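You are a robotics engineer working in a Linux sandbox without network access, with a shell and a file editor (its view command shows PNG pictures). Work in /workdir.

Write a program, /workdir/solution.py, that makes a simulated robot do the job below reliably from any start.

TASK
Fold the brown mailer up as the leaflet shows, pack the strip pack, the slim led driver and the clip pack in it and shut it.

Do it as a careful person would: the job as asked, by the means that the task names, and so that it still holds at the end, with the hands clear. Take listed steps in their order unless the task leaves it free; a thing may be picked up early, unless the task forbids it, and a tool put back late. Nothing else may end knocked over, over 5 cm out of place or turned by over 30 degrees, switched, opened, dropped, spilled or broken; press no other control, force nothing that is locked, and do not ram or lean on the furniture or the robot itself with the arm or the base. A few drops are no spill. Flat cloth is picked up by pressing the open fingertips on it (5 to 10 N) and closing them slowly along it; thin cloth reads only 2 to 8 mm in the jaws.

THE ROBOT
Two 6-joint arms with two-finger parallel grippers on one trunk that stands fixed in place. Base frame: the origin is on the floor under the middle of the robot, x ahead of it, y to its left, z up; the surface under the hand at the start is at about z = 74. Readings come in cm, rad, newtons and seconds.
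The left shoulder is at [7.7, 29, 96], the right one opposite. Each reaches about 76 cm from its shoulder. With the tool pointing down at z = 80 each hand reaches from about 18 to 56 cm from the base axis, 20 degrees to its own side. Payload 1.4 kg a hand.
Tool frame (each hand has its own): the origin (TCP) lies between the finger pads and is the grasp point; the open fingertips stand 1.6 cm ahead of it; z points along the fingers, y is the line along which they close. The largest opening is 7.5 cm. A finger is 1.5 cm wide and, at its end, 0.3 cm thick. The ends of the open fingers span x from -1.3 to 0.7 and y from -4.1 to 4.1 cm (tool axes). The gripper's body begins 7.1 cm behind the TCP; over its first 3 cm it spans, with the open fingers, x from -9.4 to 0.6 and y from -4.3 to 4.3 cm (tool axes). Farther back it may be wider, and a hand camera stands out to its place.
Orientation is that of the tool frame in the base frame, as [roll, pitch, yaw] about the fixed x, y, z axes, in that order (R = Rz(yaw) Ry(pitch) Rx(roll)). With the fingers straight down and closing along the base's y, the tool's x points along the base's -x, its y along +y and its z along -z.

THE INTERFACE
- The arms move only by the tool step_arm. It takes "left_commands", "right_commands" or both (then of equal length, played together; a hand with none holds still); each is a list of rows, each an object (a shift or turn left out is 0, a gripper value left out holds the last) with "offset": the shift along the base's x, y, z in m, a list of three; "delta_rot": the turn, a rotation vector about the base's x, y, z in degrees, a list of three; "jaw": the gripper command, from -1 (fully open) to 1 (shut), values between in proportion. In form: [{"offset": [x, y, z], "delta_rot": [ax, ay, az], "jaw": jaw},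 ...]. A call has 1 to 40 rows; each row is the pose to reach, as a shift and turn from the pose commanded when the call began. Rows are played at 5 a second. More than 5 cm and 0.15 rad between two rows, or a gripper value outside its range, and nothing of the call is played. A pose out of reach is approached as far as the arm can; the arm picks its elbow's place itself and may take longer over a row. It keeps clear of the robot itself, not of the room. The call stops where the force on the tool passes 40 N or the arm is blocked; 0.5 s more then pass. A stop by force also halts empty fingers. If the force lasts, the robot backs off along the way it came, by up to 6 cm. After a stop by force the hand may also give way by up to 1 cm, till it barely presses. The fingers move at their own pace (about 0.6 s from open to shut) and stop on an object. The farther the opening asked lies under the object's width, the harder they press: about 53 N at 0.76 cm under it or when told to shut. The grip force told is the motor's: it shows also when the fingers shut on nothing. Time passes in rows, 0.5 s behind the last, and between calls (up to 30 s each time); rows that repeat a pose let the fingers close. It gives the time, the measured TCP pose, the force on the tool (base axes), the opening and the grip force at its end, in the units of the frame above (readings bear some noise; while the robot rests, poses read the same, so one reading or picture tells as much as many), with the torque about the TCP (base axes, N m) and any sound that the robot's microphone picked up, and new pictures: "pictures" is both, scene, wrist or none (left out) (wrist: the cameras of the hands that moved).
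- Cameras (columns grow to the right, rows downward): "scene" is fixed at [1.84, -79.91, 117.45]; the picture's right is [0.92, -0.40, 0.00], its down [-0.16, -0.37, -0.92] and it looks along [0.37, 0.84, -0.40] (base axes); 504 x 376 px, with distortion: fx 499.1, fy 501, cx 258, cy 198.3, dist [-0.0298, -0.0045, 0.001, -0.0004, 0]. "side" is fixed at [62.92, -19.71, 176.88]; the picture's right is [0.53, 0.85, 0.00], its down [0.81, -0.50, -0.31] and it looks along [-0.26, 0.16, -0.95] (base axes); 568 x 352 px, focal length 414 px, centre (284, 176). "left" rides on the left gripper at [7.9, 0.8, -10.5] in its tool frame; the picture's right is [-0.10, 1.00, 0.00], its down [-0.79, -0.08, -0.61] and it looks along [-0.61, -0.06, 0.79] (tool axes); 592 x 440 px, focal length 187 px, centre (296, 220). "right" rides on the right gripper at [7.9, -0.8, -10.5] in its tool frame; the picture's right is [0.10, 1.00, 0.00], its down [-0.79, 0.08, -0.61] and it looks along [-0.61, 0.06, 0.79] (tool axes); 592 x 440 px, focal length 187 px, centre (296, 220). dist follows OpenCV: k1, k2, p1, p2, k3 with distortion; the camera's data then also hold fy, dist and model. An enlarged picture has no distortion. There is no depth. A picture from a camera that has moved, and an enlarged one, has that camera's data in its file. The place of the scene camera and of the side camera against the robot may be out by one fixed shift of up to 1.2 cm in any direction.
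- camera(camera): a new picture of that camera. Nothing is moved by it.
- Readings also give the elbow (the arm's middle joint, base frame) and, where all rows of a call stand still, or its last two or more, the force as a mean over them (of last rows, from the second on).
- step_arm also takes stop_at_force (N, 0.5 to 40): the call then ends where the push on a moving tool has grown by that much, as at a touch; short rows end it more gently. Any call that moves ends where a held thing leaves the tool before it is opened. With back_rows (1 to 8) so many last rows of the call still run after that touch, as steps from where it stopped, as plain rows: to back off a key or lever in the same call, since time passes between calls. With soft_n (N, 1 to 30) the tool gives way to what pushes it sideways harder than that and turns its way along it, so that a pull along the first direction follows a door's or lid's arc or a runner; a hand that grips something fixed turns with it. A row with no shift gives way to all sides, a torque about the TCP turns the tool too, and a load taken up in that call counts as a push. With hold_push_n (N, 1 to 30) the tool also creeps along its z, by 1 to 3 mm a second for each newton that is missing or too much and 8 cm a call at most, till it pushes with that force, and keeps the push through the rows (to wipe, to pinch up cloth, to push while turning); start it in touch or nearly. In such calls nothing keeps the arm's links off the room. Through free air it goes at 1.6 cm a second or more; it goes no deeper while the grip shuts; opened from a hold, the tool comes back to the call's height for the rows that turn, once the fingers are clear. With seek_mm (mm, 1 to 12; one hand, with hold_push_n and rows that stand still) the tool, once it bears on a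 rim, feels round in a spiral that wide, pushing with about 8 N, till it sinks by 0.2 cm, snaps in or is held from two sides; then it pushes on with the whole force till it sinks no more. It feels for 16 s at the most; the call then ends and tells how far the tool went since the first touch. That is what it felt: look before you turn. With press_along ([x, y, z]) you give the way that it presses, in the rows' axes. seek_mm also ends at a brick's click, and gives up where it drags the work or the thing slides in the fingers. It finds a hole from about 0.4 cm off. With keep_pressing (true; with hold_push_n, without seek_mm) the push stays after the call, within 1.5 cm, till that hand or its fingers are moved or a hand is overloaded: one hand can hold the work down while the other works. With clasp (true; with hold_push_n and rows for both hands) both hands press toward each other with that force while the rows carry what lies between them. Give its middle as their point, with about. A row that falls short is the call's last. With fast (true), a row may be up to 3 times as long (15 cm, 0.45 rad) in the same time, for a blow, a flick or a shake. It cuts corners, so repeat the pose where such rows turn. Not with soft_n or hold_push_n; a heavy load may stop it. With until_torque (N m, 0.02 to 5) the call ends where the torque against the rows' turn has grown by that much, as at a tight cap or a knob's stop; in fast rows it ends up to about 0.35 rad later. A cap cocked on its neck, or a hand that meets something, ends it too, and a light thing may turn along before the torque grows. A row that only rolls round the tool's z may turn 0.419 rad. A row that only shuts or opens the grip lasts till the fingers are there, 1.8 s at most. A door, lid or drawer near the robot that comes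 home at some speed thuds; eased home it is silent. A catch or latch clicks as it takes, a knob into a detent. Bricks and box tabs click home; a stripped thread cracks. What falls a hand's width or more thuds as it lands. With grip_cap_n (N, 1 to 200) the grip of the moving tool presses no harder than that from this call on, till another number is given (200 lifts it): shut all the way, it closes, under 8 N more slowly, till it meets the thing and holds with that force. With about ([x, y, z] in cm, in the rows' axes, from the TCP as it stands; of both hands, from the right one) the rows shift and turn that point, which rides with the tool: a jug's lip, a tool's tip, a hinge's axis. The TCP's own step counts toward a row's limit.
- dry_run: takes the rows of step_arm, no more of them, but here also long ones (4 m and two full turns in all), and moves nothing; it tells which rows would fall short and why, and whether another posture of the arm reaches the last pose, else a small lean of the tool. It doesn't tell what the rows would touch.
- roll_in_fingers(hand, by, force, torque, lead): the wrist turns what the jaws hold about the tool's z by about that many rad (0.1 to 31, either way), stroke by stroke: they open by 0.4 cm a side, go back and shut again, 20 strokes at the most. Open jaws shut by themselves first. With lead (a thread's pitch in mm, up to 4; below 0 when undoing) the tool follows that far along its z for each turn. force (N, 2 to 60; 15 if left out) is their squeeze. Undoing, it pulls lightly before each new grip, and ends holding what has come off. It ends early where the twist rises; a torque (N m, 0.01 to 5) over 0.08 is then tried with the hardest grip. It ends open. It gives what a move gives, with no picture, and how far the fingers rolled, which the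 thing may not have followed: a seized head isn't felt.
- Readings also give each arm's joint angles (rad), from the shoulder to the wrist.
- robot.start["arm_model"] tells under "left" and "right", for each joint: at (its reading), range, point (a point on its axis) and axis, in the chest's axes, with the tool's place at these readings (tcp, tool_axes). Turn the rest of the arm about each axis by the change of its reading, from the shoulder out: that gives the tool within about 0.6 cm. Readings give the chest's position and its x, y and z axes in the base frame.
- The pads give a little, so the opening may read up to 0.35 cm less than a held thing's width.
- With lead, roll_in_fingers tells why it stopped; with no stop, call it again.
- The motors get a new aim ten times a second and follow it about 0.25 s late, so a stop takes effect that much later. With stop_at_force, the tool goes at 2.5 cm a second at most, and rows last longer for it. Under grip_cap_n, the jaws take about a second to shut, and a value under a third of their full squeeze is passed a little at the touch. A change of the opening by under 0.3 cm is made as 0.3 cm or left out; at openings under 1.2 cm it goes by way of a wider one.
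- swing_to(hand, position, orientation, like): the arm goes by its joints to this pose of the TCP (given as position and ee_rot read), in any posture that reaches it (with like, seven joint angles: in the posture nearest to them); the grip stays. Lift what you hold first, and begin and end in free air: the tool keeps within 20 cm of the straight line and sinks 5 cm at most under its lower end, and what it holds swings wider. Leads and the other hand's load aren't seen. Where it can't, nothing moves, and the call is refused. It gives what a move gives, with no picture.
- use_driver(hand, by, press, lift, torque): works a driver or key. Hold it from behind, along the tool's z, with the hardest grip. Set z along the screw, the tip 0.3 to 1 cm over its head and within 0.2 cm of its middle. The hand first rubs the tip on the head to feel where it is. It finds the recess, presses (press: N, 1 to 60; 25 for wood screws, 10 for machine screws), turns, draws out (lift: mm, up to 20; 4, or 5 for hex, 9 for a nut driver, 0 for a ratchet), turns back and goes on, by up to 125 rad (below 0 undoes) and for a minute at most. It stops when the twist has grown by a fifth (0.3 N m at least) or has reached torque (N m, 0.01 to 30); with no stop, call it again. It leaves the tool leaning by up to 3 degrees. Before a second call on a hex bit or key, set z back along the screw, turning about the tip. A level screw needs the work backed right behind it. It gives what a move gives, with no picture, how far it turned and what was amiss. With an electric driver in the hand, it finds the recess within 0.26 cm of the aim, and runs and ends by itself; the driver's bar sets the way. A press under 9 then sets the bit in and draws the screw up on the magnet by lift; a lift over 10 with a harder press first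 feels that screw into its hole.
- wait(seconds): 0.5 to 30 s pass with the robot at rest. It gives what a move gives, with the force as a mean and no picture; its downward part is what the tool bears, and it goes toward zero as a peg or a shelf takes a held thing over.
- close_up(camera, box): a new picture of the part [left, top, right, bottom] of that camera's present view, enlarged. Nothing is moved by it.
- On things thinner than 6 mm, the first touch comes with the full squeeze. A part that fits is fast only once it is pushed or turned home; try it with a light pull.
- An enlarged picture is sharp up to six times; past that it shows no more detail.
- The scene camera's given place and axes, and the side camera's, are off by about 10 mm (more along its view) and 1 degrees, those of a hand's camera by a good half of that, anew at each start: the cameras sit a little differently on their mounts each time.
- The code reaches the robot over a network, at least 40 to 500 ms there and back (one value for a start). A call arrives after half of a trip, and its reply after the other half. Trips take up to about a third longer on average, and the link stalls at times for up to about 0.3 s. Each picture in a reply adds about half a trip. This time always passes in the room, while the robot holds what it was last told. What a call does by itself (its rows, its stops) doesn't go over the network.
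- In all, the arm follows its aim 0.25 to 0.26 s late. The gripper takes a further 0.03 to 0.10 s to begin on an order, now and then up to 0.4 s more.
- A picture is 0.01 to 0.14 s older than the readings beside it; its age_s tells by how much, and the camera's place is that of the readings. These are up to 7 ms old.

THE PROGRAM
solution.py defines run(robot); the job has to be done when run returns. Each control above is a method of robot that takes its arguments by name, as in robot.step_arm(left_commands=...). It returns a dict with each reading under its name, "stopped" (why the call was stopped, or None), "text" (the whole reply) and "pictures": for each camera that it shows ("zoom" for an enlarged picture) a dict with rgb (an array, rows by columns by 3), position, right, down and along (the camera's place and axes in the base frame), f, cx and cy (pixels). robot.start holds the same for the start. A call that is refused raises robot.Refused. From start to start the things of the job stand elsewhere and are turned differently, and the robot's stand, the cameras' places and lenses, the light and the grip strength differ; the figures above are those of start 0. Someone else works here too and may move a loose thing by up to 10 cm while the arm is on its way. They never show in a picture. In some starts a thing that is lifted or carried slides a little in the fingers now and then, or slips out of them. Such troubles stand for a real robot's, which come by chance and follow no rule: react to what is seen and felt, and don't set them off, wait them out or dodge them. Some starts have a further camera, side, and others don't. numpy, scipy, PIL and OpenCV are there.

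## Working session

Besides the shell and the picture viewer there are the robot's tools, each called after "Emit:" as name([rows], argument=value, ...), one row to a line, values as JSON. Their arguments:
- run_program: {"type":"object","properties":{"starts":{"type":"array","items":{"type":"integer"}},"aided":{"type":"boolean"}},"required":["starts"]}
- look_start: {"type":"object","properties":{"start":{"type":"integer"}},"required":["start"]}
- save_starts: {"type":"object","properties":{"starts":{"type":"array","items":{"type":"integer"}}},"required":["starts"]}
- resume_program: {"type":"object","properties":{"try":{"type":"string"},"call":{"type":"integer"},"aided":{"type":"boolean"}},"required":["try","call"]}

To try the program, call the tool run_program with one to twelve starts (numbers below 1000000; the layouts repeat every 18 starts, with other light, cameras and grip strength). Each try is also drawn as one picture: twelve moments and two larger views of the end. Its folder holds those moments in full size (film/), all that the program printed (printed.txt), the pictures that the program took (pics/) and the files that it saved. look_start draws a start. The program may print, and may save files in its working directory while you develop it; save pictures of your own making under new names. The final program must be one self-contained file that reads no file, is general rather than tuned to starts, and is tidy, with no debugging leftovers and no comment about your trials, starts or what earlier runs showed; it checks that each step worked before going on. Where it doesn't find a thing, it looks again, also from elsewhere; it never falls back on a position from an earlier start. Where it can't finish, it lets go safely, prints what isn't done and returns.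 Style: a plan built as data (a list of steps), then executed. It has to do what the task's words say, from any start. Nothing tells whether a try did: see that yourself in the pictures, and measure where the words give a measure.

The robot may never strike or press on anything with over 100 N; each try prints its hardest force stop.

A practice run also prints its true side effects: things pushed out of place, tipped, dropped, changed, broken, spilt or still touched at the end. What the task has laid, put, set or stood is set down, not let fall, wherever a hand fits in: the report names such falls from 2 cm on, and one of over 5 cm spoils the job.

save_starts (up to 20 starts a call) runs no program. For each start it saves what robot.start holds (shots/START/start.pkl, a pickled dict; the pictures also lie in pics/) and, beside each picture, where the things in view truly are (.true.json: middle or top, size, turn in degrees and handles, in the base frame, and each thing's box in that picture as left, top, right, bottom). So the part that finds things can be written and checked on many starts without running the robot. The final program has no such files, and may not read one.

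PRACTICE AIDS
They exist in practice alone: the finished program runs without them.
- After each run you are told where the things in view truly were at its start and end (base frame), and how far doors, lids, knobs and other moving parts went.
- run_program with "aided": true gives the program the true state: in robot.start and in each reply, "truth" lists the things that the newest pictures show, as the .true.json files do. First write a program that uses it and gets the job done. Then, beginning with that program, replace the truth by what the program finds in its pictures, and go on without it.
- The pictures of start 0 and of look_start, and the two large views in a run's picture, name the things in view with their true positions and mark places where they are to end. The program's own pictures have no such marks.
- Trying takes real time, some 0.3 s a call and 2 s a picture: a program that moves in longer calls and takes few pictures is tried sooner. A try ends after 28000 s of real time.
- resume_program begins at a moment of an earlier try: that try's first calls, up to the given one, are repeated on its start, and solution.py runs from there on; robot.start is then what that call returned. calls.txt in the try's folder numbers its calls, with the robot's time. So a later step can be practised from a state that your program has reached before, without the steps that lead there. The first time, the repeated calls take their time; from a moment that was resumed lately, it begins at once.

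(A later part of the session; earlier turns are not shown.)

Emit:
run_program(starts=[27,18,19,20,23,26,28,29,30,32], aided=true)

```text
start 27: the program ran to its end; ended at 132 s after 91 calls; force stops 0; side effects: mailer back is still touched; picture: runs/090_start27/film.png
truly, at the start (base frame, cm): brown mailer middle [33.1, -17.4, 74.1], turned -88.0 degrees; strip pack middle [28.7, -48.2, 74.8], turned 161.0 degrees; brown mailer inside top [33.5, -17.3, 74.3], turned -88.0 degrees; slim led driver middle [23.8, 23.4, 74.9], turned 109.0 degrees; clip pack middle [44.1, 6.8, 74.8], turned 36.0 degrees; brown mailer left wall top middle [32.6, -0.5, 74.1], turned to 0.0 degrees (shut 90.0, open 0.0); brown mailer left inner wall middle [32.5, 3.2, 74.1], turned to 0.0 degrees (shut 90.0, open 0.0); brown mailer left front ear middle [23.7, -5.5, 74.1], turned to -0.0 degrees (shut 90.0, open 0.0); brown mailer left outer wall middle [32.7, -4.2, 74.1], turned to -0.0 degrees (shut 90.0, open 0.0); brown mailer right wall top middle [33.7, -34.2, 74.1], turned to 0.0 degrees (shut 90.0, open 0.0); brown mailer left back ear middle [41.9, -5.0, 74.1], turned to 0.0 degrees (shut 90.0, open 0.0); brown mailer right inner wall middle [33.8, -37.9, 74.1], turned to 0.0 degrees (shut 90.0, open 0.0); brown mailer right outer wall middle [33.6, -30.5, 74.1], turned to -0.0 degrees (shut 90.0, open 0.0); brown mailer right front ear middle [24.4, -29.8, 74.1], turned to -0.0 degrees (shut 90.0, open 0.0); brown mailer front wall middle [23.9, -17.6, 74.1], turned to 0.0 degrees (shut 90.0, open 0.0); brown mailer right back ear middle [42.6, -29.2, 74.1], turned to 0.0 degrees (shut 90.0, open 0.0)
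truly, at the end (base frame, cm): brown mailer middle [33.2, -17.4, 74.2], turned -88.0 degrees; strip pack middle [28.7, -48.2, 74.8], turned 161.0 degrees; brown mailer inside top [33.6, -17.3, 74.3], turned -88.0 degrees; slim led driver middle [39.6, 35.5, 74.9], turned 179.0 degrees; clip pack middle [40.2, 44.5, 74.8], turned 179.0 degrees; brown mailer back wall middle [42.4, -17.1, 74.1], turned to 0.1 degrees (shut 90.0, open 0.0); brown mailer left back ear middle [41.9, -5.0, 74.1], turned to 0.0 degrees (shut 90.0, open 0.0); brown mailer right back ear middle [42.7, -29.2, 74.2], turned to 0.1 degrees (shut 90.0, open 0.0); brown mailer left outer wall middle [32.8, -4.2, 74.2], turned to 0.0 degrees (shut 90.0, open 0.0); brown mailer left wall top middle [32.7, -0.5, 74.2], turned to -0.0 degrees (shut 90.0, open 0.0); brown mailer left lid wing middle [51.2, -5.6, 74.2], turned to 0.0 degrees (shut 90.0, open 0.0); brown mailer lid middle [51.5, -16.8, 74.1], turned to 0.0 degrees (shut 90.0, open 0.0); brown mailer right outer wall middle [33.6, -30.6, 74.2], turned to 0.0 degrees (shut 90.0, open 0.0); brown mailer left inner wall middle [32.5, 3.1, 74.2], turned to -0.0 degrees (shut 90.0, open 0.0); brown mailer right lid wing middle [51.9, -28.0, 74.2], turned to 0.1 degrees (shut 90.0, open 0.0); brown mailer right wall top middle [33.7, -34.2, 74.2], turned to -0.0 degrees (shut 90.0, open 0.0)
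truly, parts that move: brown mailer left wall top turns from 90 (shut) to 0 (open) degrees: 0 at the start, 0 to 0 on the way, -0 at the end; brown mailer left inner wall turns from 90 (shut) to 0 (open) degrees: 0 at the start, 0 to 0 on the way, -0 at the end; brown mailer left front ear turns from 90 (shut) to 0 (open) degrees: -0 at the start, -0 to -0 on the way, -0 at the end; brown mailer left outer wall turns from 90 (shut) to 0 (open) degrees: -0 at the start, -0 to -0 on the way, 0 at the end; brown mailer right wall top turns from 90 (shut) to 0 (open) degrees: 0 at the start, 0 to 0 on the way, -0 at the end; brown mailer left back ear turns from 90 (shut) to 0 (open) degrees: 0 at the start, 0 to 1.1 on the way, 0 at the end; brown mailer right inner wall turns from 90 (shut) to 0 (open) degrees: 0 at the start, 0 to 0 on the way, 0 at the end; brown mailer right outer wall turns from 90 (shut) to 0 (open) degrees: -0 at the start, -0 to -0 on the way, 0 at the end
STOPPED raise the back wall Trouble('a place is out of reach')

start 18: the program ran to its end; ended at 681 s after 371 calls; force stops 0; side effects: none; picture: runs/090_start18/film.png
truly, at the start (base frame, cm): brown mailer middle [33.6, -1.9, 74.1], turned -111.0 degrees; strip pack middle [27.7, -34.5, 74.8], turned 35.0 degrees; brown mailer inside top [34.0, -2.0, 74.3], turned -111.0 degrees; slim led driver middle [47.9, 38.7, 74.9], turned -11.0 degrees; clip pack middle [51.9, 13.1, 74.8], turned -64.0 degrees; brown mailer right outer wall middle [28.9, -14.2, 74.1], turned to -0.0 degrees (shut 90.0, open 0.0); brown mailer left inner wall middle [40.8, 17.3, 74.1], turned to 0.0 degrees (shut 90.0, open 0.0); brown mailer right wall top middle [27.6, -17.7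, 74.1], turned to 0.0 degrees (shut 90.0, open 0.0); brown mailer right back ear middle [37.8, -16.4, 74.1], turned to 0.0 degrees (shut 90.0, open 0.0); brown mailer left wall top middle [39.6, 13.9, 74.1], turned to 0.0 degrees (shut 90.0, open 0.0); brown mailer left front ear middle [29.3, 12.7, 74.1], turned to -0.0 degrees (shut 90.0, open 0.0); brown mailer left outer wall middle [38.3, 10.5, 74.1], turned to -0.0 degrees (shut 90.0, open 0.0); brown mailer right front ear middle [20.8, -10.0, 74.1], turned to -0.0 degrees (shut 90.0, open 0.0); brown mailer back wall middle [42.2, -5.2, 74.1], turned to -0.0 degrees (shut 90.0, open 0.0); brown mailer right inner wall middle [26.3, -21.1, 74.1], turned to 0.0 degrees (shut 90.0, open 0.0); brown mailer front wall middle [25.0, 1.4, 74.1], turned to 0.0 degrees (shut 90.0, open 0.0)
truly, at the end (base frame, cm): brown mailer middle [40.5, -0.4, 74.1], turned -86.0 degrees; strip pack middle [37.9, -0.9, 75.1], turned 91.0 degrees; brown mailer inside top [40.9, -0.4, 74.3], turned -86.0 degrees; slim led driver middle [43.3, 2.1, 75.2], turned -87.0 degrees; clip pack middle [43.2, -4.6, 75.1], turned 4.0 degrees; brown mailer left wall top middle [39.9, 9.1, 80.8], turned to 92.9 degrees (shut 90.0, open 0.0); brown mailer right wall top middle [41.1, -9.9, 80.8], turned to 92.7 degrees (shut 90.0, open 0.0); brown mailer left front ear middle [36.6, 8.8, 77.4], turned to 89.5 degrees (shut 90.0, open 0.0); brown mailer right front ear middle [37.8, -10.1, 77.4], turned to 89.5 degrees (shut 90.0, open 0.0); brown mailer left outer wall middle [39.9, 9.4, 77.5], turned to 89.6 degrees (shut 90.0, open 0.0); brown mailer right outer wall middle [41.1, -10.3, 77.5], turned to 89.6 degrees (shut 90.0, open 0.0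); brown mailer left lid wing middle [40.0, 7.8, 78.2], turned to 99.6 degrees (shut 90.0, open 0.0); brown mailer left inner wall middle [39.9, 8.7, 77.5], turned to 86.4 degrees (shut 90.0, open 0.0); brown mailer right lid wing middle [41.1, -8.6, 78.2], turned to 103.0 degrees (shut 90.0, open 0.0); brown mailer right inner wall middle [41.0, -9.6, 77.5], turned to 86.7 degrees (shut 90.0, open 0.0); brown mailer left back ear middle [43.1, 9.2, 77.3], turned to 89.5 degrees (shut 90.0, open 0.0)
truly, parts that move: brown mailer right outer wall turns from 90 (shut) to 0 (open) degrees: -0 at the start, -0 to 90.4 on the way, 89.6 at the end; brown mailer left inner wall turns from 90 (shut) to 0 (open) degrees: 0 at the start, 0 to 109.1 on the way, 86.4 at the end; brown mailer right wall top turns from 90 (shut) to 0 (open) degrees: 0 at the start, 0 to 99.6 on the way, 92.7 at the end; brown mailer right back ear turns from 90 (shut) to 0 (open) degrees: 0 at the start, -79.7 to 172 on the way, 89.5 at the end; brown mailer left wall top turns from 90 (shut) to 0 (open) degrees: 0 at the start, 0 to 99.7 on the way, 92.9 at the end; brown mailer left front ear turns from 90 (shut) to 0 (open) degrees: -0 at the start, -0 to 172 on the way, 89.5 at the end; brown mailer left outer wall turns from 90 (shut) to 0 (open) degrees: -0 at the start, -0 to 90.4 on the way, 89.6 at the end; brown mailer right front ear turns from 90 (shut) to 0 (open) degrees: -0 at the start, -0 to 172 on the way, 89.5 at the end

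start 19: the program ran to its end; ended at 825 s after 405 calls; force stops 0; side effects: none; picture: runs/090_start19/film.png
truly, at the start (base frame, cm): brown mailer middle [30.1, -14.0, 74.1], turned -104.0 degrees; strip pack middle [37.5, -46.3, 74.8], turned 55.0 degrees; brown mailer inside top [30.5, -14.1, 74.3], turned -104.0 degrees; slim led driver middle [35.8, 26.4, 74.9], turned -6.0 degrees; clip pack middle [61.2, 10.2, 74.8], turned 31.0 degrees; brown mailer left front ear middle [24.1, -0.1, 74.1], turned to -0.0 degrees (shut 90.0, open 0.0); brown mailer left wall top middle [34.1, 2.4, 74.1], turned to 0.0 degrees (shut 90.0, open 0.0); brown mailer left outer wall middle [33.2, -1.2, 74.1], turned to -0.0 degrees (shut 90.0, open 0.0); brown mailer left inner wall middle [35.0, 5.9, 74.1], turned to 0.0 degrees (shut 90.0, open 0.0); brown mailer front wall middle [21.2, -11.8, 74.1], turned to 0.0 degrees (shut 90.0, open 0.0); brown mailer left back ear middle [41.8, -4.4, 74.1], turned to 0.0 degrees (shut 90.0, open 0.0); brown mailer right outer wall middle [27.0, -26.8, 74.1], turned to -0.0 degrees (shut 90.0, open 0.0); brown mailer right back ear middle [36.1, -28.0, 74.1], turned to 0.0 degrees (shut 90.0, open 0.0); brown mailer right wall top middle [26.1, -30.4, 74.1], turned to 0.0 degrees (shut 90.0, open 0.0); brown mailer back wall middle [39.1, -16.2, 74.1], turned to -0.0 degrees (shut 90.0, open 0.0); brown mailer right inner wall middle [25.3, -34.0, 74.1], turned to 0.0 degrees (shut 90.0, open 0.0)
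truly, at the end (base frame, cm): brown mailer middle [39.3, 0.2, 74.1], turned -87.0 degrees; strip pack middle [36.5, -0.2, 75.1], turned 93.0 degrees; brown mailer inside top [39.7, 0.3, 74.3], turned -87.0 degrees; slim led driver middle [41.8, 2.6, 75.2], turned -86.0 degrees; clip pack middle [41.8, -4.2, 75.1], turned 4.0 degrees; brown mailer right wall top middle [39.8, -9.3, 80.8], turned to 92.2 degrees (shut 90.0, open 0.0); brown mailer left wall top middle [38.8, 9.7, 80.8], turned to 92.7 degrees (shut 90.0, open 0.0); brown mailer right front ear middle [36.5, -9.4, 77.4], turned to 89.5 degrees (shut 90.0, open 0.0); brown mailer left front ear middle [35.5, 9.5, 77.4], turned to 89.5 degrees (shut 90.0, open 0.0); brown mailer right outer wall middle [39.8, -9.6, 77.5], turned to 89.6 degrees (shut 90.0, open 0.0); brown mailer left outer wall middle [38.8, 10.1, 77.5], turned to 89.6 degrees (shut 90.0, open 0.0); brown mailer right lid wing middle [39.8, -7.9, 78.2], turned to 103.0 degrees (shut 90.0, open 0.0); brown mailer right inner wall middle [39.8, -8.9, 77.5], turned to 87.1 degrees (shut 90.0, open 0.0); brown mailer left lid wing middle [39.0, 8.5, 78.2], turned to 100.6 degrees (shut 90.0, open 0.0); brown mailer left inner wall middle [38.8, 9.4, 77.5], turned to 86.7 degrees (shut 90.0, open 0.0); brown mailer right back ear middle [43.0, -9.1, 77.3], turned to 89.5 degrees (shut 90.0, open 0.0)
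truly, parts that move: brown mailer left front ear turns from 90 (shut) to 0 (open) degrees: -0 at the start, -0 to 172 on the way, 89.5 at the end; brown mailer left wall top turns from 90 (shut) to 0 (open) degrees: 0 at the start, 0 to 99.7 on the way, 92.7 at the end; brown mailer left outer wall turns from 90 (shut) to 0 (open) degrees: -0 at the start, -0.1 to 90.4 on the way, 89.6 at the end; brown mailer left inner wall turns from 90 (shut) to 0 (open) degrees: 0 at the start, 0 to 108.7 on the way, 86.7 at the end; brown mailer front wall turns from 90 (shut) to 0 (open) degrees: 0 at the start, 0 to 91.7 on the way, 89.2 at the end; brown mailer left back ear turns from 90 (shut) to 0 (open) degrees: 0 at the start, -79 to 171.8 on the way, 89.5 at the end; brown mailer right outer wall turns from 90 (shut) to 0 (open) degrees: -0 at the start, -0.1 to 90.4 on the way, 89.6 at the end; brown mailer right back ear turns from 90 (shut) to 0 (open) degrees: 0 at the start, -79.1 to 172 on the way, 89.5 at the end

start 20: the program ran to its end; ended at 657 s after 338 calls; force stops 0; side effects: none; picture: runs/090_start20/film.png
truly, at the start (base frame, cm): brown mailer middle [36.3, 6.1, 74.1], turned -97.0 degrees; strip pack middle [26.1, -25.4, 74.8], turned -113.0 degrees; brown mailer inside top [36.7, 6.0, 74.3], turned -97.0 degrees; slim led driver middle [41.6, 39.9, 74.9], turned -89.0 degrees; clip pack middle [58.9, 34.8, 74.8], turned 174.0 degrees; brown mailer right front ear middle [25.9, -4.9, 74.1], turned to -0.0 degrees (shut 90.0, open 0.0); brown mailer right outer wall middle [34.8, -7.0, 74.1], turned to -0.0 degrees (shut 90.0, open 0.0); brown mailer front wall middle [27.2, 7.1, 74.1], turned to 0.0 degrees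 (shut 90.0, open 0.0); brown mailer right wall top middle [34.4, -10.7, 74.1], turned to 0.0 degrees (shut 90.0, open 0.0); brown mailer right inner wall middle [33.9, -14.3, 74.1], turned to 0.0 degrees (shut 90.0, open 0.0); brown mailer left front ear middle [28.7, 19.2, 74.1], turned to -0.0 degrees (shut 90.0, open 0.0); brown mailer left wall top middle [38.3, 22.8, 74.1], turned to 0.0 degrees (shut 90.0, open 0.0); brown mailer left inner wall middle [38.7, 26.4, 74.1], turned to 0.0 degrees (shut 90.0, open 0.0); brown mailer left outer wall middle [37.8, 19.2, 74.1], turned to -0.0 degrees (shut 90.0, open 0.0); brown mailer right back ear middle [44.0, -7.0, 74.1], turned to 0.0 degrees (shut 90.0, open 0.0); brown mailer back wall middle [45.5, 5.0, 74.1], turned to -0.0 degrees (shut 90.0, open 0.0)
truly, at the end (base frame, cm): brown mailer middle [41.1, 0.6, 74.1], turned -85.0 degrees; strip pack middle [38.7, 0.5, 75.1], turned -88.0 degrees; slim led driver middle [43.6, 2.8, 75.2], turned 96.0 degrees; clip pack middle [43.7, -3.9, 75.1], turned -175.0 degrees; brown mailer left wall top middle [40.3, 10.1, 80.8], turned to 93.2 degrees (shut 90.0, open 0.0); brown mailer right wall top middle [41.8, -8.8, 80.9], turned to 86.3 degrees (shut 90.0, open 0.0); brown mailer left front ear middle [37.0, 9.9, 77.4], turned to 89.5 degrees (shut 90.0, open 0.0); brown mailer left outer wall middle [40.3, 10.5, 77.5], turned to 89.6 degrees (shut 90.0, open 0.0); brown mailer right front ear middle [38.5, -9.1, 77.4], turned to 89.5 degrees (shut 90.0, open 0.0); brown mailer left lid wing middle [40.5, 8.9, 78.2], turned to 100.3 degrees (shut 90.0, open 0.0); brown mailer left inner wall middle [40.4, 9.8, 77.5], turned to 86.2 degrees (shut 90.0, open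 0.0); brown mailer right outer wall middle [41.9, -9.2, 77.5], turned to 89.6 degrees (shut 90.0, open 0.0); brown mailer right inner wall middle [41.8, -8.5, 77.6], turned to 93.0 degrees (shut 90.0, open 0.0); brown mailer right lid wing middle [41.8, -7.5, 78.2], turned to 103.0 degrees (shut 90.0, open 0.0); brown mailer left back ear middle [43.5, 10.4, 77.3], turned to 89.5 degrees (shut 90.0, open 0.0); brown mailer lid middle [41.1, 0.7, 80.6], turned to 91.2 degrees (shut 90.0, open 0.0)
truly, parts that move: brown mailer right front ear turns from 90 (shut) to 0 (open) degrees: -0 at the start, -0 to 171.8 on the way, 89.5 at the end; brown mailer right outer wall turns from 90 (shut) to 0 (open) degrees: -0 at the start, -0.1 to 90.4 on the way, 89.6 at the end; brown mailer front wall turns from 90 (shut) to 0 (open) degrees: 0 at the start, 0 to 90.3 on the way, 89.2 at the end; brown mailer right wall top turns from 90 (shut) to 0 (open) degrees: 0 at the start, 0 to 99.6 on the way, 86.3 at the end; brown mailer right inner wall turns from 90 (shut) to 0 (open) degrees: 0 at the start, 0 to 107.8 on the way, 93 at the end; brown mailer left front ear turns from 90 (shut) to 0 (open) degrees: -0 at the start, -0 to 172 on the way, 89.5 at the end; brown mailer left wall top turns from 90 (shut) to 0 (open) degrees: 0 at the start, 0 to 99.5 on the way, 93.2 at the end; brown mailer left inner wall turns from 90 (shut) to 0 (open) degrees: 0 at the start, 0 to 99 on the way, 86.2 at the end

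start 23: the program ran to its end; ended at 677 s after 387 calls; force stops 0; side effects: none; picture: runs/090_start23/film.png
truly, at the start (base frame, cm): brown mailer middle [41.8, -4.1, 74.1], turned -106.0 degrees; strip pack middle [42.8, -33.8, 74.8], turned 23.0 degrees; brown mailer inside top [42.2, -4.2, 74.3], turned -106.0 degrees; slim led driver middle [33.2, 26.7, 74.9], turned -162.0 degrees; clip pack middle [62.6, 29.7, 74.8], turned -39.0 degrees; brown mailer right front ear middle [29.6, -13.1, 74.1], turned to -0.0 degrees (shut 90.0, open 0.0); brown mailer front wall middle [33.0, -1.5, 74.1], turned to 0.0 degrees (shut 90.0, open 0.0); brown mailer right outer wall middle [38.1, -16.7, 74.1], turned to -0.0 degrees (shut 90.0, open 0.0); brown mailer right wall top middle [37.0, -20.3, 74.1], turned to 0.0 degrees (shut 90.0, open 0.0); brown mailer right inner wall middle [36.0, -23.7, 74.1], turned to 0.0 degrees (shut 90.0, open 0.0); brown mailer left front ear middle [36.5, 10.1, 74.1], turned to -0.0 degrees (shut 90.0, open 0.0); brown mailer right back ear middle [47.1, -18.3, 74.1], turned to 0.0 degrees (shut 90.0, open 0.0); brown mailer back wall middle [50.7, -6.7, 74.1], turned to -0.0 degrees (shut 90.0, open 0.0); brown mailer left outer wall middle [45.6, 8.6, 74.1], turned to -0.0 degrees (shut 90.0, open 0.0); brown mailer left wall top middle [46.6, 12.1, 74.1], turned to 0.0 degrees (shut 90.0, open 0.0); brown mailer left inner wall middle [47.6, 15.6, 74.1], turned to 0.0 degrees (shut 90.0, open 0.0)
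truly, at the end (base frame, cm): brown mailer middle [40.4, 0.1, 74.1], turned -92.0 degrees; strip pack middle [37.0, 0.5, 75.1], turned 81.0 degrees; brown mailer inside top [40.8, 0.0, 74.3], turned -92.0 degrees; slim led driver middle [43.3, 2.0, 75.2], turned 87.0 degrees; clip pack middle [42.7, -4.7, 75.1], turned -2.0 degrees; brown mailer left wall top middle [40.7, 9.6, 80.8], turned to 92.9 degrees (shut 90.0, open 0.0); brown mailer right wall top middle [40.0, -9.5, 80.8], turned to 92.4 degrees (shut 90.0, open 0.0); brown mailer left front ear middle [37.4, 9.7, 77.4], turned to 89.5 degrees (shut 90.0, open 0.0); brown mailer left lid wing middle [40.6, 8.3, 79.0], turned to 100.1 degrees (shut 90.0, open 0.0); brown mailer right front ear middle [36.7, -9.3, 77.4], turned to 89.5 degrees (shut 90.0, open 0.0); brown mailer right lid wing middle [39.9, -8.1, 79.0], turned to 103.0 degrees (shut 90.0, open 0.0); brown mailer left outer wall middle [40.8, 9.9, 77.5], turned to 89.6 degrees (shut 90.0, open 0.0); brown mailer left inner wall middle [40.7, 9.2, 77.5], turned to 86.5 degrees (shut 90.0, open 0.0); brown mailer right outer wall middle [40.0, -9.8, 77.5], turned to 89.6 degrees (shut 90.0, open 0.0); brown mailer right inner wall middle [40.0, -9.1, 77.5], turned to 87.0 degrees (shut 90.0, open 0.0); brown mailer left back ear middle [44.0, 9.4, 77.3], turned to 89.5 degrees (shut 90.0, open 0.0)
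truly, parts that move: brown mailer right front ear turns from 90 (shut) to 0 (open) degrees: -0 at the start, -0 to 172 on the way, 89.5 at the end; brown mailer front wall turns from 90 (shut) to 0 (open) degrees: 0 at the start, 0 to 92.1 on the way, 89.2 at the end; brown mailer right outer wall turns from 90 (shut) to 0 (open) degrees: -0 at the start, -0.1 to 90.4 on the way, 89.6 at the end; brown mailer right wall top turns from 90 (shut) to 0 (open) degrees: 0 at the start, 0 to 99.6 on the way, 92.4 at the end; brown mailer right inner wall turns from 90 (shut) to 0 (open) degrees: 0 at the start, 0 to 108.5 on the way, 87 at the end; brown mailer left front ear turns from 90 (shut) to 0 (open) degrees: -0 at the start, -0 to 172 on the way, 89.5 at the end; brown mailer right back ear turns from 90 (shut) to 0 (open) degrees: 0 at the start, -78.9 to 168.6 on the way, 89.5 at the end; brown mailer back wall turns from 90 (shut) to 0 (open) degrees: -0 at the start, -0.2 to 161 on the way, 90.4 at the end

start 26: the program ran to its end; ended at 671 s after 351 calls; force stops 0; side effects: none; picture: runs/090_start26/film.png
truly, at the start (base frame, cm): brown mailer middle [31.9, 0.2, 74.1], turned -69.0 degrees; strip pack middle [40.8, -29.8, 74.8], turned -168.0 degrees; brown mailer inside top [32.3, 0.4, 74.3], turned -69.0 degrees; slim led driver middle [35.8, 44.3, 74.9], turned -68.0 degrees; clip pack middle [57.8, 38.5, 74.8], turned 67.0 degrees; brown mailer front wall middle [23.3, -3.2, 74.1], turned to 0.0 degrees (shut 90.0, open 0.0); brown mailer left inner wall middle [24.4, 19.3, 74.1], turned to 0.0 degrees (shut 90.0, open 0.0); brown mailer right front ear middle [27.9, -14.4, 74.1], turned to -0.0 degrees (shut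 90.0, open 0.0); brown mailer left wall top middle [25.7, 15.9, 74.1], turned to 0.0 degrees (shut 90.0, open 0.0); brown mailer right outer wall middle [36.8, -12.1, 74.1], turned to -0.0 degrees (shut 90.0, open 0.0); brown mailer left back ear middle [36.0, 14.8, 74.1], turned to 0.0 degrees (shut 90.0, open 0.0); brown mailer left outer wall middle [27.1, 12.5, 74.1], turned to -0.0 degrees (shut 90.0, open 0.0); brown mailer right wall top middle [38.1, -15.5, 74.1], turned to 0.0 degrees (shut 90.0, open 0.0); brown mailer back wall middle [40.6, 3.6, 74.1], turned to -0.0 degrees (shut 90.0, open 0.0); brown mailer left front ear middle [19.0, 8.2, 74.1], turned to -0.0 degrees (shut 90.0, open 0.0); brown mailer right back ear middle [44.9, -7.7, 74.1], turned to 0.0 degrees (shut 90.0, open 0.0)
truly, at the end (base frame, cm): brown mailer middle [40.7, -0.1, 74.1], turned -91.0 degrees; strip pack middle [38.1, -0.2, 75.1], turned -93.0 degrees; brown mailer inside top [41.1, -0.1, 74.3], turned -91.0 degrees; slim led driver middle [43.7, 2.4, 75.2], turned 91.0 degrees; clip pack middle [42.6, -4.3, 75.1], turned -2.0 degrees; brown mailer right wall top middle [40.5, -9.6, 80.8], turned to 92.2 degrees (shut 90.0, open 0.0); brown mailer left wall top middle [40.8, 9.5, 80.8], turned to 92.9 degrees (shut 90.0, open 0.0); brown mailer right front ear middle [37.2, -9.5, 77.4], turned to 89.5 degrees (shut 90.0, open 0.0); brown mailer left front ear middle [37.5, 9.5, 77.4], turned to 89.5 degrees (shut 90.0, open 0.0); brown mailer right outer wall middle [40.5, -9.9, 77.5], turned to 89.6 degrees (shut 90.0, open 0.0); brown mailer left outer wall middle [40.8, 9.8, 77.5], turned to 89.6 degrees (shut 90.0, open 0.0); brown mailer right lid wing middle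 [40.6, -8.2, 78.2], turned to 103.0 degrees (shut 90.0, open 0.0); brown mailer right inner wall middle [40.5, -9.2, 77.5], turned to 87.2 degrees (shut 90.0, open 0.0); brown mailer left lid wing middle [40.9, 8.2, 78.2], turned to 99.9 degrees (shut 90.0, open 0.0); brown mailer left inner wall middle [40.8, 9.1, 77.5], turned to 86.5 degrees (shut 90.0, open 0.0); brown mailer right back ear middle [43.7, -9.6, 77.3], turned to 89.5 degrees (shut 90.0, open 0.0)
truly, parts that move: brown mailer front wall turns from 90 (shut) to 0 (open) degrees: 0 at the start, 0 to 90.3 on the way, 89.2 at the end; brown mailer left inner wall turns from 90 (shut) to 0 (open) degrees: 0 at the start, 0 to 101.5 on the way, 86.5 at the end; brown mailer right front ear turns from 90 (shut) to 0 (open) degrees: -0 at the start, -0 to 172 on the way, 89.5 at the end; brown mailer left wall top turns from 90 (shut) to 0 (open) degrees: 0 at the start, 0 to 99.7 on the way, 92.9 at the end; brown mailer right outer wall turns from 90 (shut) to 0 (open) degrees: -0 at the start, -0 to 90.4 on the way, 89.6 at the end; brown mailer left back ear turns from 90 (shut) to 0 (open) degrees: 0 at the start, -79.3 to 171.9 on the way, 89.5 at the end; brown mailer left outer wall turns from 90 (shut) to 0 (open) degrees: -0 at the start, -0.1 to 90.4 on the way, 89.6 at the end; brown mailer right wall top turns from 90 (shut) to 0 (open) degrees: 0 at the start, 0 to 99.5 on the way, 92.2 at the end

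start 28: the program ran to its end; ended at 474 s after 287 calls; force stops 0; side effects: mailer right side is still touched; mailer right inner is still touched; mailer left side is still touched; mailer left inner is still touched; picture: runs/090_start28/film.png
truly, at the start (base frame, cm): brown mailer middle [35.2, 0.4, 74.1], turned -97.0 degrees; strip pack middle [47.4, -32.2, 74.8], turned 11.0 degrees; brown mailer inside top [35.6, 0.4, 74.3], turned -97.0 degrees; slim led driver middle [47.4, 36.3, 74.9], turned 14.0 degrees; clip pack middle [45.1, 49.2, 74.8], turned -107.0 degrees; brown mailer front wall middle [26.1, 1.5, 74.1], turned to 0.0 degrees (shut 90.0, open 0.0); brown mailer right front ear middle [24.8, -10.6, 74.1], turned to -0.0 degrees (shut 90.0, open 0.0); brown mailer right outer wall middle [33.7, -12.7, 74.1], turned to -0.0 degrees (shut 90.0, open 0.0); brown mailer right wall top middle [33.3, -16.4, 74.1], turned to 0.0 degrees (shut 90.0, open 0.0); brown mailer left front ear middle [27.6, 13.5, 74.1], turned to -0.0 degrees (shut 90.0, open 0.0); brown mailer back wall middle [44.5, -0.7, 74.1], turned to -0.0 degrees (shut 90.0, open 0.0); brown mailer right inner wall middle [32.9, -20.0, 74.1], turned to 0.0 degrees (shut 90.0, open 0.0); brown mailer right back ear middle [42.9, -12.7, 74.1], turned to 0.0 degrees (shut 90.0, open 0.0); brown mailer left outer wall middle [36.8, 13.5, 74.1], turned to -0.0 degrees (shut 90.0, open 0.0); brown mailer left inner wall middle [37.6, 20.8, 74.1], turned to 0.0 degrees (shut 90.0, open 0.0); brown mailer left wall top middle [37.2, 17.2, 74.1], turned to 0.0 degrees (shut 90.0, open 0.0)
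truly, at the end (base frame, cm): brown mailer middle [40.5, 1.3, 74.2], turned -88.0 degrees; strip pack middle [40.7, -36.6, 74.8], turned 1.0 degrees; brown mailer inside top [40.9, 1.4, 74.3], turned -88.0 degrees; slim led driver middle [47.4, 36.3, 74.9], turned 14.0 degrees; clip pack middle [45.1, 49.2, 74.8], turned -107.0 degrees; brown mailer left front ear middle [36.7, 10.7, 77.5], turned to 89.5 degrees (shut 90.0, open 0.0); brown mailer right front ear middle [37.5, -8.3, 77.5], turned to 89.5 degrees (shut 90.0, open 0.0); brown mailer right outer wall middle [40.9, -8.5, 77.5], turned to 89.6 degrees (shut 90.0, open 0.0); brown mailer right inner wall middle [40.9, -7.8, 77.5], turned to 87.1 degrees (shut 90.0, open 0.0); brown mailer left outer wall middle [40.1, 11.2, 77.5], turned to 89.9 degrees (shut 90.0, open 0.0); brown mailer left inner wall middle [40.1, 10.5, 77.8], turned to 108.6 degrees (shut 90.0, open 0.0); brown mailer right wall top middle [40.9, -8.2, 80.9], turned to 93.3 degrees (shut 90.0, open 0.0); brown mailer left wall top middle [40.1, 10.8, 81.0], turned to 71.5 degrees (shut 90.0, open 0.0); brown mailer right back ear middle [44.3, -8.0, 77.5], turned to 89.5 degrees (shut 90.0, open 0.0); brown mailer left back ear middle [43.5, 11.0, 77.5], turned to 89.5 degrees (shut 90.0, open 0.0); brown mailer front wall middle [34.4, 1.1, 77.5], turned to 86.7 degrees (shut 90.0, open 0.0)
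truly, parts that move: brown mailer front wall turns from 90 (shut) to 0 (open) degrees: 0 at the start, 0 to 89.8 on the way, 86.7 at the end; brown mailer right front ear turns from 90 (shut) to 0 (open) degrees: -0 at the start, -0 to 172 on the way, 89.5 at the end; brown mailer right outer wall turns from 90 (shut) to 0 (open) degrees: -0 at the start, -0 to 90.4 on the way, 89.6 at the end; brown mailer right wall top turns from 90 (shut) to 0 (open) degrees: 0 at the start, 0 to 99.4 on the way, 93.3 at the end; brown mailer left front ear turns from 90 (shut) to 0 (open) degrees: -0 at the start, -0 to 172 on the way, 89.5 at the end; brown mailer back wall turns from 90 (shut) to 0 (open) degrees: -0 at the start, -0 to 161.7 on the way, 87.8 at the end; brown mailer right inner wall turns from 90 (shut) to 0 (open) degrees: 0 at the start, 0 to 109.7 on the way, 87.1 at the end; brown mailer right back ear turns from 90 (shut) to 0 (open) degrees: 0 at the start, -79.7 to 172 on the way, 89.5 at the end
STOPPED lock the left side Trouble('the left tabs did not click home')

start 29: the program ran to its end; ended at 264 s after 182 calls; force stops 1, the hardest at 40 N; side effects: mailer back is still touched; picture: runs/090_start29/film.png
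truly, at the start (base frame, cm): brown mailer middle [44.4, -2.1, 74.1], turned -95.0 degrees; strip pack middle [66.2, -40.0, 74.8], turned -24.0 degrees; brown mailer inside top [44.8, -2.2, 74.3], turned -95.0 degrees; slim led driver middle [58.8, 32.2, 74.9], turned 102.0 degrees; clip pack middle [37.5, 28.7, 74.8], turned 4.0 degrees; brown mailer right front ear middle [34.2, -13.4, 74.1], turned to -0.0 degrees (shut 90.0, open 0.0); brown mailer right outer wall middle [43.2, -15.3, 74.1], turned to -0.0 degrees (shut 90.0, open 0.0); brown mailer right wall top middle [42.9, -18.9, 74.1], turned to 0.0 degrees (shut 90.0, open 0.0); brown mailer right inner wall middle [42.6, -22.6, 74.1], turned to 0.0 degrees (shut 90.0, open 0.0); brown mailer front wall middle [35.2, -1.3, 74.1], turned to 0.0 degrees (shut 90.0, open 0.0); blue plug middle [36.3, 60.8, 74.7], turned -90.0 degrees; brown mailer right back ear middle [52.4, -15.0, 74.1], turned to 0.0 degrees (shut 90.0, open 0.0); brown mailer back wall middle [53.6, -2.9, 74.1], turned to -0.0 degrees (shut 90.0, open 0.0); brown mailer left front ear middle [36.3, 10.7, 74.1], turned to -0.0 degrees (shut 90.0, open 0.0); blue test lead middle [50.7, 60.7, 74.3]; brown mailer left outer wall middle [45.5, 11.0, 74.1], turned to -0.0 degrees (shut 90.0, open 0.0)
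truly, at the end (base frame, cm): brown mailer middle [45.6, 0.5, 74.2], turned -94.0 degrees; strip pack middle [41.0, -38.5, 74.8], turned 0.0 degrees; brown mailer inside top [46.0, 0.5, 74.3], turned -94.0 degrees; slim led driver middle [40.3, 36.3, 74.9], turned 0.0 degrees; clip pack middle [38.9, 36.1, 76.6], turned 0.0 degrees; brown mailer back wall middle [54.9, -0.2, 74.1], turned to 0.0 degrees (shut 90.0, open 0.0); brown mailer right back ear middle [53.8, -12.2, 74.2], turned to 0.0 degrees (shut 90.0, open 0.0); brown mailer right outer wall middle [44.7, -12.6, 74.2], turned to -0.0 degrees (shut 90.0, open 0.0); brown mailer right wall top middle [44.4, -16.3, 74.2], turned to 0.0 degrees (shut 90.0, open 0.0); brown mailer left back ear middle [55.6, 12.0, 74.2], turned to 0.1 degrees (shut 90.0, open 0.0); brown mailer right inner wall middle [44.1, -19.9, 74.2], turned to 0.0 degrees (shut 90.0, open 0.0); brown mailer lid middle [63.9, -0.8, 74.2], turned to 0.0 degrees (shut 90.0, open 0.0); brown mailer left outer wall middle [46.6, 13.7, 74.2], turned to 0.0 degrees (shut 90.0, open 0.0); brown mailer right lid wing middle [63.1, -12.0, 74.2], turned to 0.1 degrees (shut 90.0, open 0.0); brown mailer left lid wing middle [64.8, 10.3, 74.2], turned to 0.1 degrees (shut 90.0, open 0.0); brown mailer right front ear middle [35.6, -10.9, 74.2], turned to 0.0 degrees (shut 90.0, open 0.0)
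truly, parts that move: brown mailer right front ear turns from 90 (shut) to 0 (open) degrees: -0 at the start, -0 to -0 on the way, 0 at the end; brown mailer right outer wall turns from 90 (shut) to 0 (open) degrees: -0 at the start, -0 to -0 on the way, -0 at the end; brown mailer right wall top turns from 90 (shut) to 0 (open) degrees: 0 at the start, 0 to 0 on the way, 0 at the end; brown mailer right inner wall turns from 90 (shut) to 0 (open) degrees: 0 at the start, 0 to 0 on the way, 0 at the end; brown mailer front wall turns from 90 (shut) to 0 (open) degrees: 0 at the start, 0 to 0 on the way, 0 at the end; brown mailer right back ear turns from 90 (shut) to 0 (open) degrees: 0 at the start, 0 to 0.1 on the way, 0 at the end; brown mailer back wall turns from 90 (shut) to 0 (open) degrees: -0 at the start, -0 to 0.1 on the way, 0 at the end; brown mailer left front ear turns from 90 (shut) to 0 (open) degrees: -0 at the start, -0 to -0 on the way, -0 at the end
STOPPED raise the back wall Trouble('stopped in row 3 (right hand): the force on the tool passed its limit at 40 N (the readings are from after the stop); the commanded pose is now the measured one')

start 30: the program ran to its end; ended at 680 s after 372 calls; force stops 0; side effects: none; picture: runs/090_start30/film.png
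truly, at the start (base frame, cm): brown mailer middle [32.9, -3.4, 74.1], turned -76.0 degrees; strip pack middle [39.1, -36.7, 74.8], turned 55.0 degrees; brown mailer inside top [33.3, -3.3, 74.3], turned -76.0 degrees; slim led driver middle [51.1, 35.4, 74.9], turned 84.0 degrees; clip pack middle [42.3, 24.8, 74.8], turned 108.0 degrees; brown mailer left inner wall middle [27.9, 16.5, 74.1], turned to 0.0 degrees (shut 90.0, open 0.0); brown mailer left back ear middle [38.8, 10.6, 74.1], turned to 0.0 degrees (shut 90.0, open 0.0); brown mailer left wall top middle [28.8, 13.0, 74.1], turned to 0.0 degrees (shut 90.0, open 0.0); brown mailer right outer wall middle [36.1, -16.2, 74.1], turned to -0.0 degrees (shut 90.0, open 0.0); brown mailer front wall middle [24.0, -5.6, 74.1], turned to 0.0 degrees (shut 90.0, open 0.0); brown mailer left outer wall middle [29.7, 9.4, 74.1], turned to -0.0 degrees (shut 90.0, open 0.0); brown mailer right front ear middle [27.0, -17.4, 74.1], turned to -0.0 degrees (shut 90.0, open 0.0); brown mailer back wall middle [41.9, -1.1, 74.1], turned to -0.0 degrees (shut 90.0, open 0.0); brown mailer right wall top middle [37.0, -19.8, 74.1], turned to 0.0 degrees (shut 90.0, open 0.0); brown mailer right back ear middle [44.7, -12.9, 74.1], turned to 0.0 degrees (shut 90.0, open 0.0); brown mailer left lid wing middle [48.0, 11.9, 74.1], turned to 0.0 degrees (shut 90.0, open 0.0)
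truly, at the end (base frame, cm): brown mailer middle [40.6, 0.0, 74.1], turned -87.0 degrees; strip pack middle [38.1, -0.2, 75.1], turned 91.0 degrees; slim led driver middle [43.3, 2.6, 75.2], turned 92.0 degrees; clip pack middle [43.1, -4.2, 75.1], turned -177.0 degrees; brown mailer left wall top middle [40.2, 9.5, 80.8], turned to 92.9 degrees (shut 90.0, open 0.0); brown mailer right wall top middle [41.1, -9.5, 80.8], turned to 92.4 degrees (shut 90.0, open 0.0); brown mailer left front ear middle [36.9, 9.3, 77.4], turned to 89.5 degrees (shut 90.0, open 0.0); brown mailer right front ear middle [37.8, -9.7, 77.4], turned to 89.5 degrees (shut 90.0, open 0.0); brown mailer left outer wall middle [40.2, 9.8, 77.5], turned to 89.6 degrees (shut 90.0, open 0.0); brown mailer left lid wing middle [40.3, 8.2, 78.2], turned to 99.6 degrees (shut 90.0, open 0.0); brown mailer left inner wall middle [40.2, 9.1, 77.5], turned to 86.5 degrees (shut 90.0, open 0.0); brown mailer right outer wall middle [41.1, -9.9, 77.5], turned to 89.6 degrees (shut 90.0, open 0.0); brown mailer right lid wing middle [41.1, -8.2, 78.2], turned to 102.9 degrees (shut 90.0, open 0.0); brown mailer right inner wall middle [41.1, -9.2, 77.5], turned to 87.0 degrees (shut 90.0, open 0.0); brown mailer left back ear middle [43.4, 9.6, 77.3], turned to 89.5 degrees (shut 90.0, open 0.0); brown mailer lid middle [40.7, 0.0, 80.6], turned to 91.2 degrees (shut 90.0, open 0.0)
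truly, parts that move: brown mailer left inner wall turns from 90 (shut) to 0 (open) degrees: 0 at the start, 0 to 108.2 on the way, 86.5 at the end; brown mailer left back ear turns from 90 (shut) to 0 (open) degrees: 0 at the start, -79.4 to 171.9 on the way, 89.5 at the end; brown mailer left wall top turns from 90 (shut) to 0 (open) degrees: 0 at the start, 0 to 99.7 on the way, 92.9 at the end; brown mailer right outer wall turns from 90 (shut) to 0 (open) degrees: -0 at the start, -0.2 to 90.4 on the way, 89.6 at the end; brown mailer front wall turns from 90 (shut) to 0 (open) degrees: 0 at the start, 0 to 92 on the way, 89.2 at the end; brown mailer left outer wall turns from 90 (shut) to 0 (open) degrees: -0 at the start, -0 to 90.4 on the way, 89.6 at the end; brown mailer right front ear turns from 90 (shut) to 0 (open) degrees: -0 at the start, -0 to 172 on the way, 89.5 at the end; brown mailer back wall turns from 90 (shut) to 0 (open) degrees: -0 at the start, -0 to 161.8 on the way, 91.1 at the end

start 32: the program ran to its end; ended at 360 s after 215 calls; force stops 0; side effects: none; picture: runs/090_start32/film.png
truly, at the start (base frame, cm): brown mailer middle [27.1, -4.2, 74.1], turned -122.0 degrees; strip pack middle [50.0, -34.3, 74.8], turned 107.0 degrees; brown mailer inside top [27.5, -4.4, 74.3], turned -122.0 degrees; slim led driver middle [42.5, 33.1, 74.9], turned 119.0 degrees; clip pack middle [54.2, 13.9, 74.8], turned -51.0 degrees; brown mailer back wall middle [35.0, -9.1, 74.1], turned to -0.0 degrees (shut 90.0, open 0.0); brown mailer right back ear middle [28.5, -19.3, 74.1], turned to 0.0 degrees (shut 90.0, open 0.0); brown mailer right outer wall middle [20.2, -15.4, 74.1], turned to -0.0 degrees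 (shut 90.0, open 0.0); brown mailer lid middle [42.7, -13.9, 74.1], turned to -0.0 degrees (shut 90.0, open 0.0); brown mailer right lid wing middle [36.9, -23.4, 74.1], turned to 0.0 degrees (shut 90.0, open 0.0); brown mailer right wall top middle [18.2, -18.6, 74.1], turned to 0.0 degrees (shut 90.0, open 0.0); brown mailer right inner wall middle [16.3, -21.6, 74.1], turned to 0.0 degrees (shut 90.0, open 0.0); brown mailer left front ear middle [25.8, 10.9, 74.1], turned to -0.0 degrees (shut 90.0, open 0.0); brown mailer left back ear middle [41.3, 1.3, 74.1], turned to 0.0 degrees (shut 90.0, open 0.0); brown mailer front wall middle [19.3, 0.7, 74.1], turned to 0.0 degrees (shut 90.0, open 0.0); brown mailer left wall top middle [36.0, 10.1, 74.1], turned to 0.0 degrees (shut 90.0, open 0.0)
truly, at the end (base frame, cm): brown mailer middle [27.7, 3.4, 74.2], turned -75.0 degrees; strip pack middle [40.3, -35.0, 74.8], turned 180.0 degrees; brown mailer inside top [28.1, 3.5, 74.3], turned -75.0 degrees; slim led driver middle [40.0, 35.5, 74.9], turned -180.0 degrees; clip pack middle [39.6, 44.3, 74.8], turned 0.0 degrees; brown mailer left back ear middle [33.3, 17.4, 74.9], turned to 16.1 degrees (shut 90.0, open 0.0); brown mailer left lid wing middle [42.5, 19.1, 74.2], turned to 0.1 degrees (shut 90.0, open 0.0); brown mailer back wall middle [36.7, 5.9, 74.1], turned to 0.0 degrees (shut 90.0, open 0.0); brown mailer left wall top middle [23.3, 19.7, 74.2], turned to -0.0 degrees (shut 90.0, open 0.0); brown mailer left inner wall middle [22.3, 23.2, 74.2], turned to -0.0 degrees (shut 90.0, open 0.0); brown mailer left outer wall middle [24.2, 16.2, 74.2], turned to 0.0 degrees (shut 90.0, open 0.0); brown mailer right back ear middle [39.7, -5.8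, 74.2], turned to 1.0 degrees (shut 90.0, open 0.0); brown mailer lid middle [45.4, 8.3, 74.2], turned to 0.1 degrees (shut 90.0, open 0.0); brown mailer right outer wall middle [31.2, -9.3, 74.2], turned to 0.3 degrees (shut 90.0, open 0.0); brown mailer right lid wing middle [48.4, -2.5, 74.2], turned to 1.2 degrees (shut 90.0, open 0.0); brown mailer right wall top middle [32.2, -12.8, 74.2], turned to 0.1 degrees (shut 90.0, open 0.0)
truly, parts that move: brown mailer back wall turns from 90 (shut) to 0 (open) degrees: -0 at the start, -0.4 to 2.1 on the way, 0 at the end; brown mailer right back ear turns from 90 (shut) to 0 (open) degrees: 0 at the start, 0 to 1.1 on the way, 1 at the end; brown mailer right outer wall turns from 90 (shut) to 0 (open) degrees: -0 at the start, -0 to 1.2 on the way, 0.3 at the end; brown mailer lid turns from 90 (shut) to 0 (open) degrees: -0 at the start, -0.1 to 0.2 on the way, 0.1 at the end; brown mailer right lid wing turns from 90 (shut) to 0 (open) degrees: 0 at the start, 0 to 1.3 on the way, 1.2 at the end; brown mailer right wall top turns from 90 (shut) to 0 (open) degrees: 0 at the start, 0 to 0.2 on the way, 0.1 at the end; brown mailer right inner wall turns from 90 (shut) to 0 (open) degrees: 0 at the start, 0 to 0.1 on the way, 0.1 at the end; brown mailer left front ear turns from 90 (shut) to 0 (open) degrees: -0 at the start, -0 to -0 on the way, -0 at the end
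STOPPED raise the back wall Trouble('the back ear could not be lifted')
```

```bash
cd /workdir && ./S x 90 | cut -c1-200 | grep -v "^fin" ; ./F 090_start27 "raise the back wall" zzzz 170 | tail -14 | cut -c1-170;  ./LID 90 | awk '/start23/,/start26/' | head -14
```

```text
## /workdir/runs/090_start18/
## /workdir/runs/090_start19/
## /workdir/runs/090_start20/
## /workdir/runs/090_start23/
## /workdir/runs/090_start26/
## /workdir/runs/090_start27/
STOPPED raise the back wall Trouble('a place is out of reach')
## /workdir/runs/090_start28/
  LOOK look:1067 0.4s err[-0.07 -0.04 0.10] Rbe 18/33 NOTE 
STOPPED lock the left side Trouble('the left tabs did not click home')
## /workdir/runs/090_start29/
   !! #182 step_arm ['stopped in row 3 (right hand): the force on the tool passed its limit at 40 N (the readings are from after the stop); the commanded pose is now the measured one']
STOPPED raise the back wall Trouble('stopped in row 3 (right hand): the force on the tool passed its limit at 40 N (the readings are from after the stop); the commanded pose is now the measured one')
## /workdir/runs/090_start30/
## /workdir/runs/090_start32/
  LOOK look:1067 0.3s err[-0.44 -0.57 0.66] Lbe 1/0 NOTE 
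STOPPED raise the back wall Trouble('the back ear could not be lifted')
#80 116s pry_ear:1038 L[9.2 14.1 0.3] F[-1 1 0] w4.06 
#81 117s pry_ear:1038 L[9.2 14.2 0.2] lag[-0.1 -0.1 0.2] F[-1 0 1] w4.06 
#82 118s pry_ear:1038 L[9.2 14.2 -0.1] lag[-0.1 -0.1 0.2] F[-3 1 0] w4.06 
#83 119s pry_ear:1038 L[9.3 14.2 -0.2] lag[-0.0 -0.0 0.2] F[-0 0 1] w4.06 
#84 120s pry_ear:1038 L[9.2 14.2 -0.4] lag[-0.1 -0.1 0.2] F[-4 4 3] w4.06 
#85 121s pry_ear:1038 L[9.2 14.2 -0.5] lag[-0.1 -0.0 0.4] F[-0 -0 5] w4.02 
#86 124s pry_ear:1042 L[9.4 11.7 -0.1] lag[-0.5 1.9 -0.5] F[-3 8 -0] w4.10g2 
#87 126s pry_ear:1047 L[9.3 13.7 3.2] F[3 -3 -1] w4.06 
#88 128s take_back_ear:1080 L[9.3 16.9 4.3] lag[-0.0 0.1 -0.2] F[4 -1 -2] w3.04 
  LOOK look:1067 0.4s err[0.06 -0.10 0.46] Lbe -0/0 
#91 132s scoop_ear:1054 L[9.1 10.4 2.8] lag[-0.2 0.1 0.1] F[-2 1 1] w3.04 
#91 132s scoop_ear:1056 L[9.1 10.4 2.8] lag[-0.2 0.1 0.1] F[-2 1 1] w3.04 
STOPPED raise the back wall Trouble('a place is out of reach')
final {'Ltop': 0, 'Linner': 0, 'Lfe': 0, 'Louter': 0, 'Rtop': 0, 'Lbe': 0, 'Rinner': 0, 'Router': 0, 'Rfe': 0, 'front': 0, 'Rbe': 0, 'back': 0, 'lid': 0, 'Rwing': 0, 'Lwi
## runs/090_start23
  R[-1.7 -3.5 13.9] lag[0.2 -0.5 0.4] F[0 -0 4] w5.81 lid=33 tuck=88
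  L[6.5 1.6 3.7] lag[-0.1 0.1 -0.3] F[5 -1 -2] w0.00 R[-2.3 -3.4 12.4] lag[-0.3 -0.4 0.1] F[2 -3 4] w5.03g2 lid=44 tuck=92
  L[6.7 1.6 3.9] lag[0.0 0.1 -0.3] F[0 0 -2] w0.00 R[-2.3 -3.3 11.3] lag[-0.7 -0.6 -0.2] F[1 -4 2] w4.56g1 lid=52 tuck=100
  L[6.9 1.5 4.0] lag[0.3 0.1 -0.3] F[6 -1 -2] w0.00 R[-1.9 -3.1 10.7] lag[-1.0 -0.6 -0.3] F[-1 -4 3] w4.29g1 lid=55 tuck=107
  L[7.0 1.5 4.0] lag[0.6 0.1 -0.3] F[7 -2 -4] w0.00 R[-1.9 -3.1 10.3] lag[-1.1 -0.7 -0.3] F[-1 -3 2] w4.25g1 box[0.3 -0.1 1.1] lid=57 tuck=109
  L[6.9 1.5 4.0] lag[0.8 0.0 -0.4] F[8 -2 -2] w0.00 R[-2.0 -3.0 9.4] lag[-1.1 -0.7 -0.3] F[-2 -3 2] w4.60g1 box[0.3 -0.2 1.6] lid=63
  L[6.8 1.5 4.0] lag[1.0 0.0 -0.4] F[8 -2 -4] w0.00 R[-2.2 -3.0 8.6] lag[-1.0 -0.7 -0.3] F[-3 -1 2] w4.60g2 box[0.3 -0.2 2.0] lid=68
  R[-4.8 -3.6 7.1] lag[0.8 -0.6 1.1] F[-2 3 20] w7.41 box[-0.3 -0.2 2.8] lid=84 tuck=95
  R[-5.4 -3.0 12.6] lag[-0.1 -0.0 -0.4] F[0 -1 -2] w7.45 box[-0.4 -0.2 2.8] 
  L[8.3 9.5 11.6] lag[0.2 0.1 -0.6] F[-1 -0 -1] w0.00 box[-0.4 -0.2 2.8] 
  L[-6.9 14.9 20.9] lag[0.1 -0.1 -0.1] F[2 1 2] w0.00 R[-7.0 14.9 20.8] lag[0.0 -0.1 -0.2] F[3 -1 1] w7.45 box[-0.4 -0.2 2.8] 
  LOOK  1.3s err[0.08 -0.05 0.03] lid 85/84 
## runs/090_start26
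```

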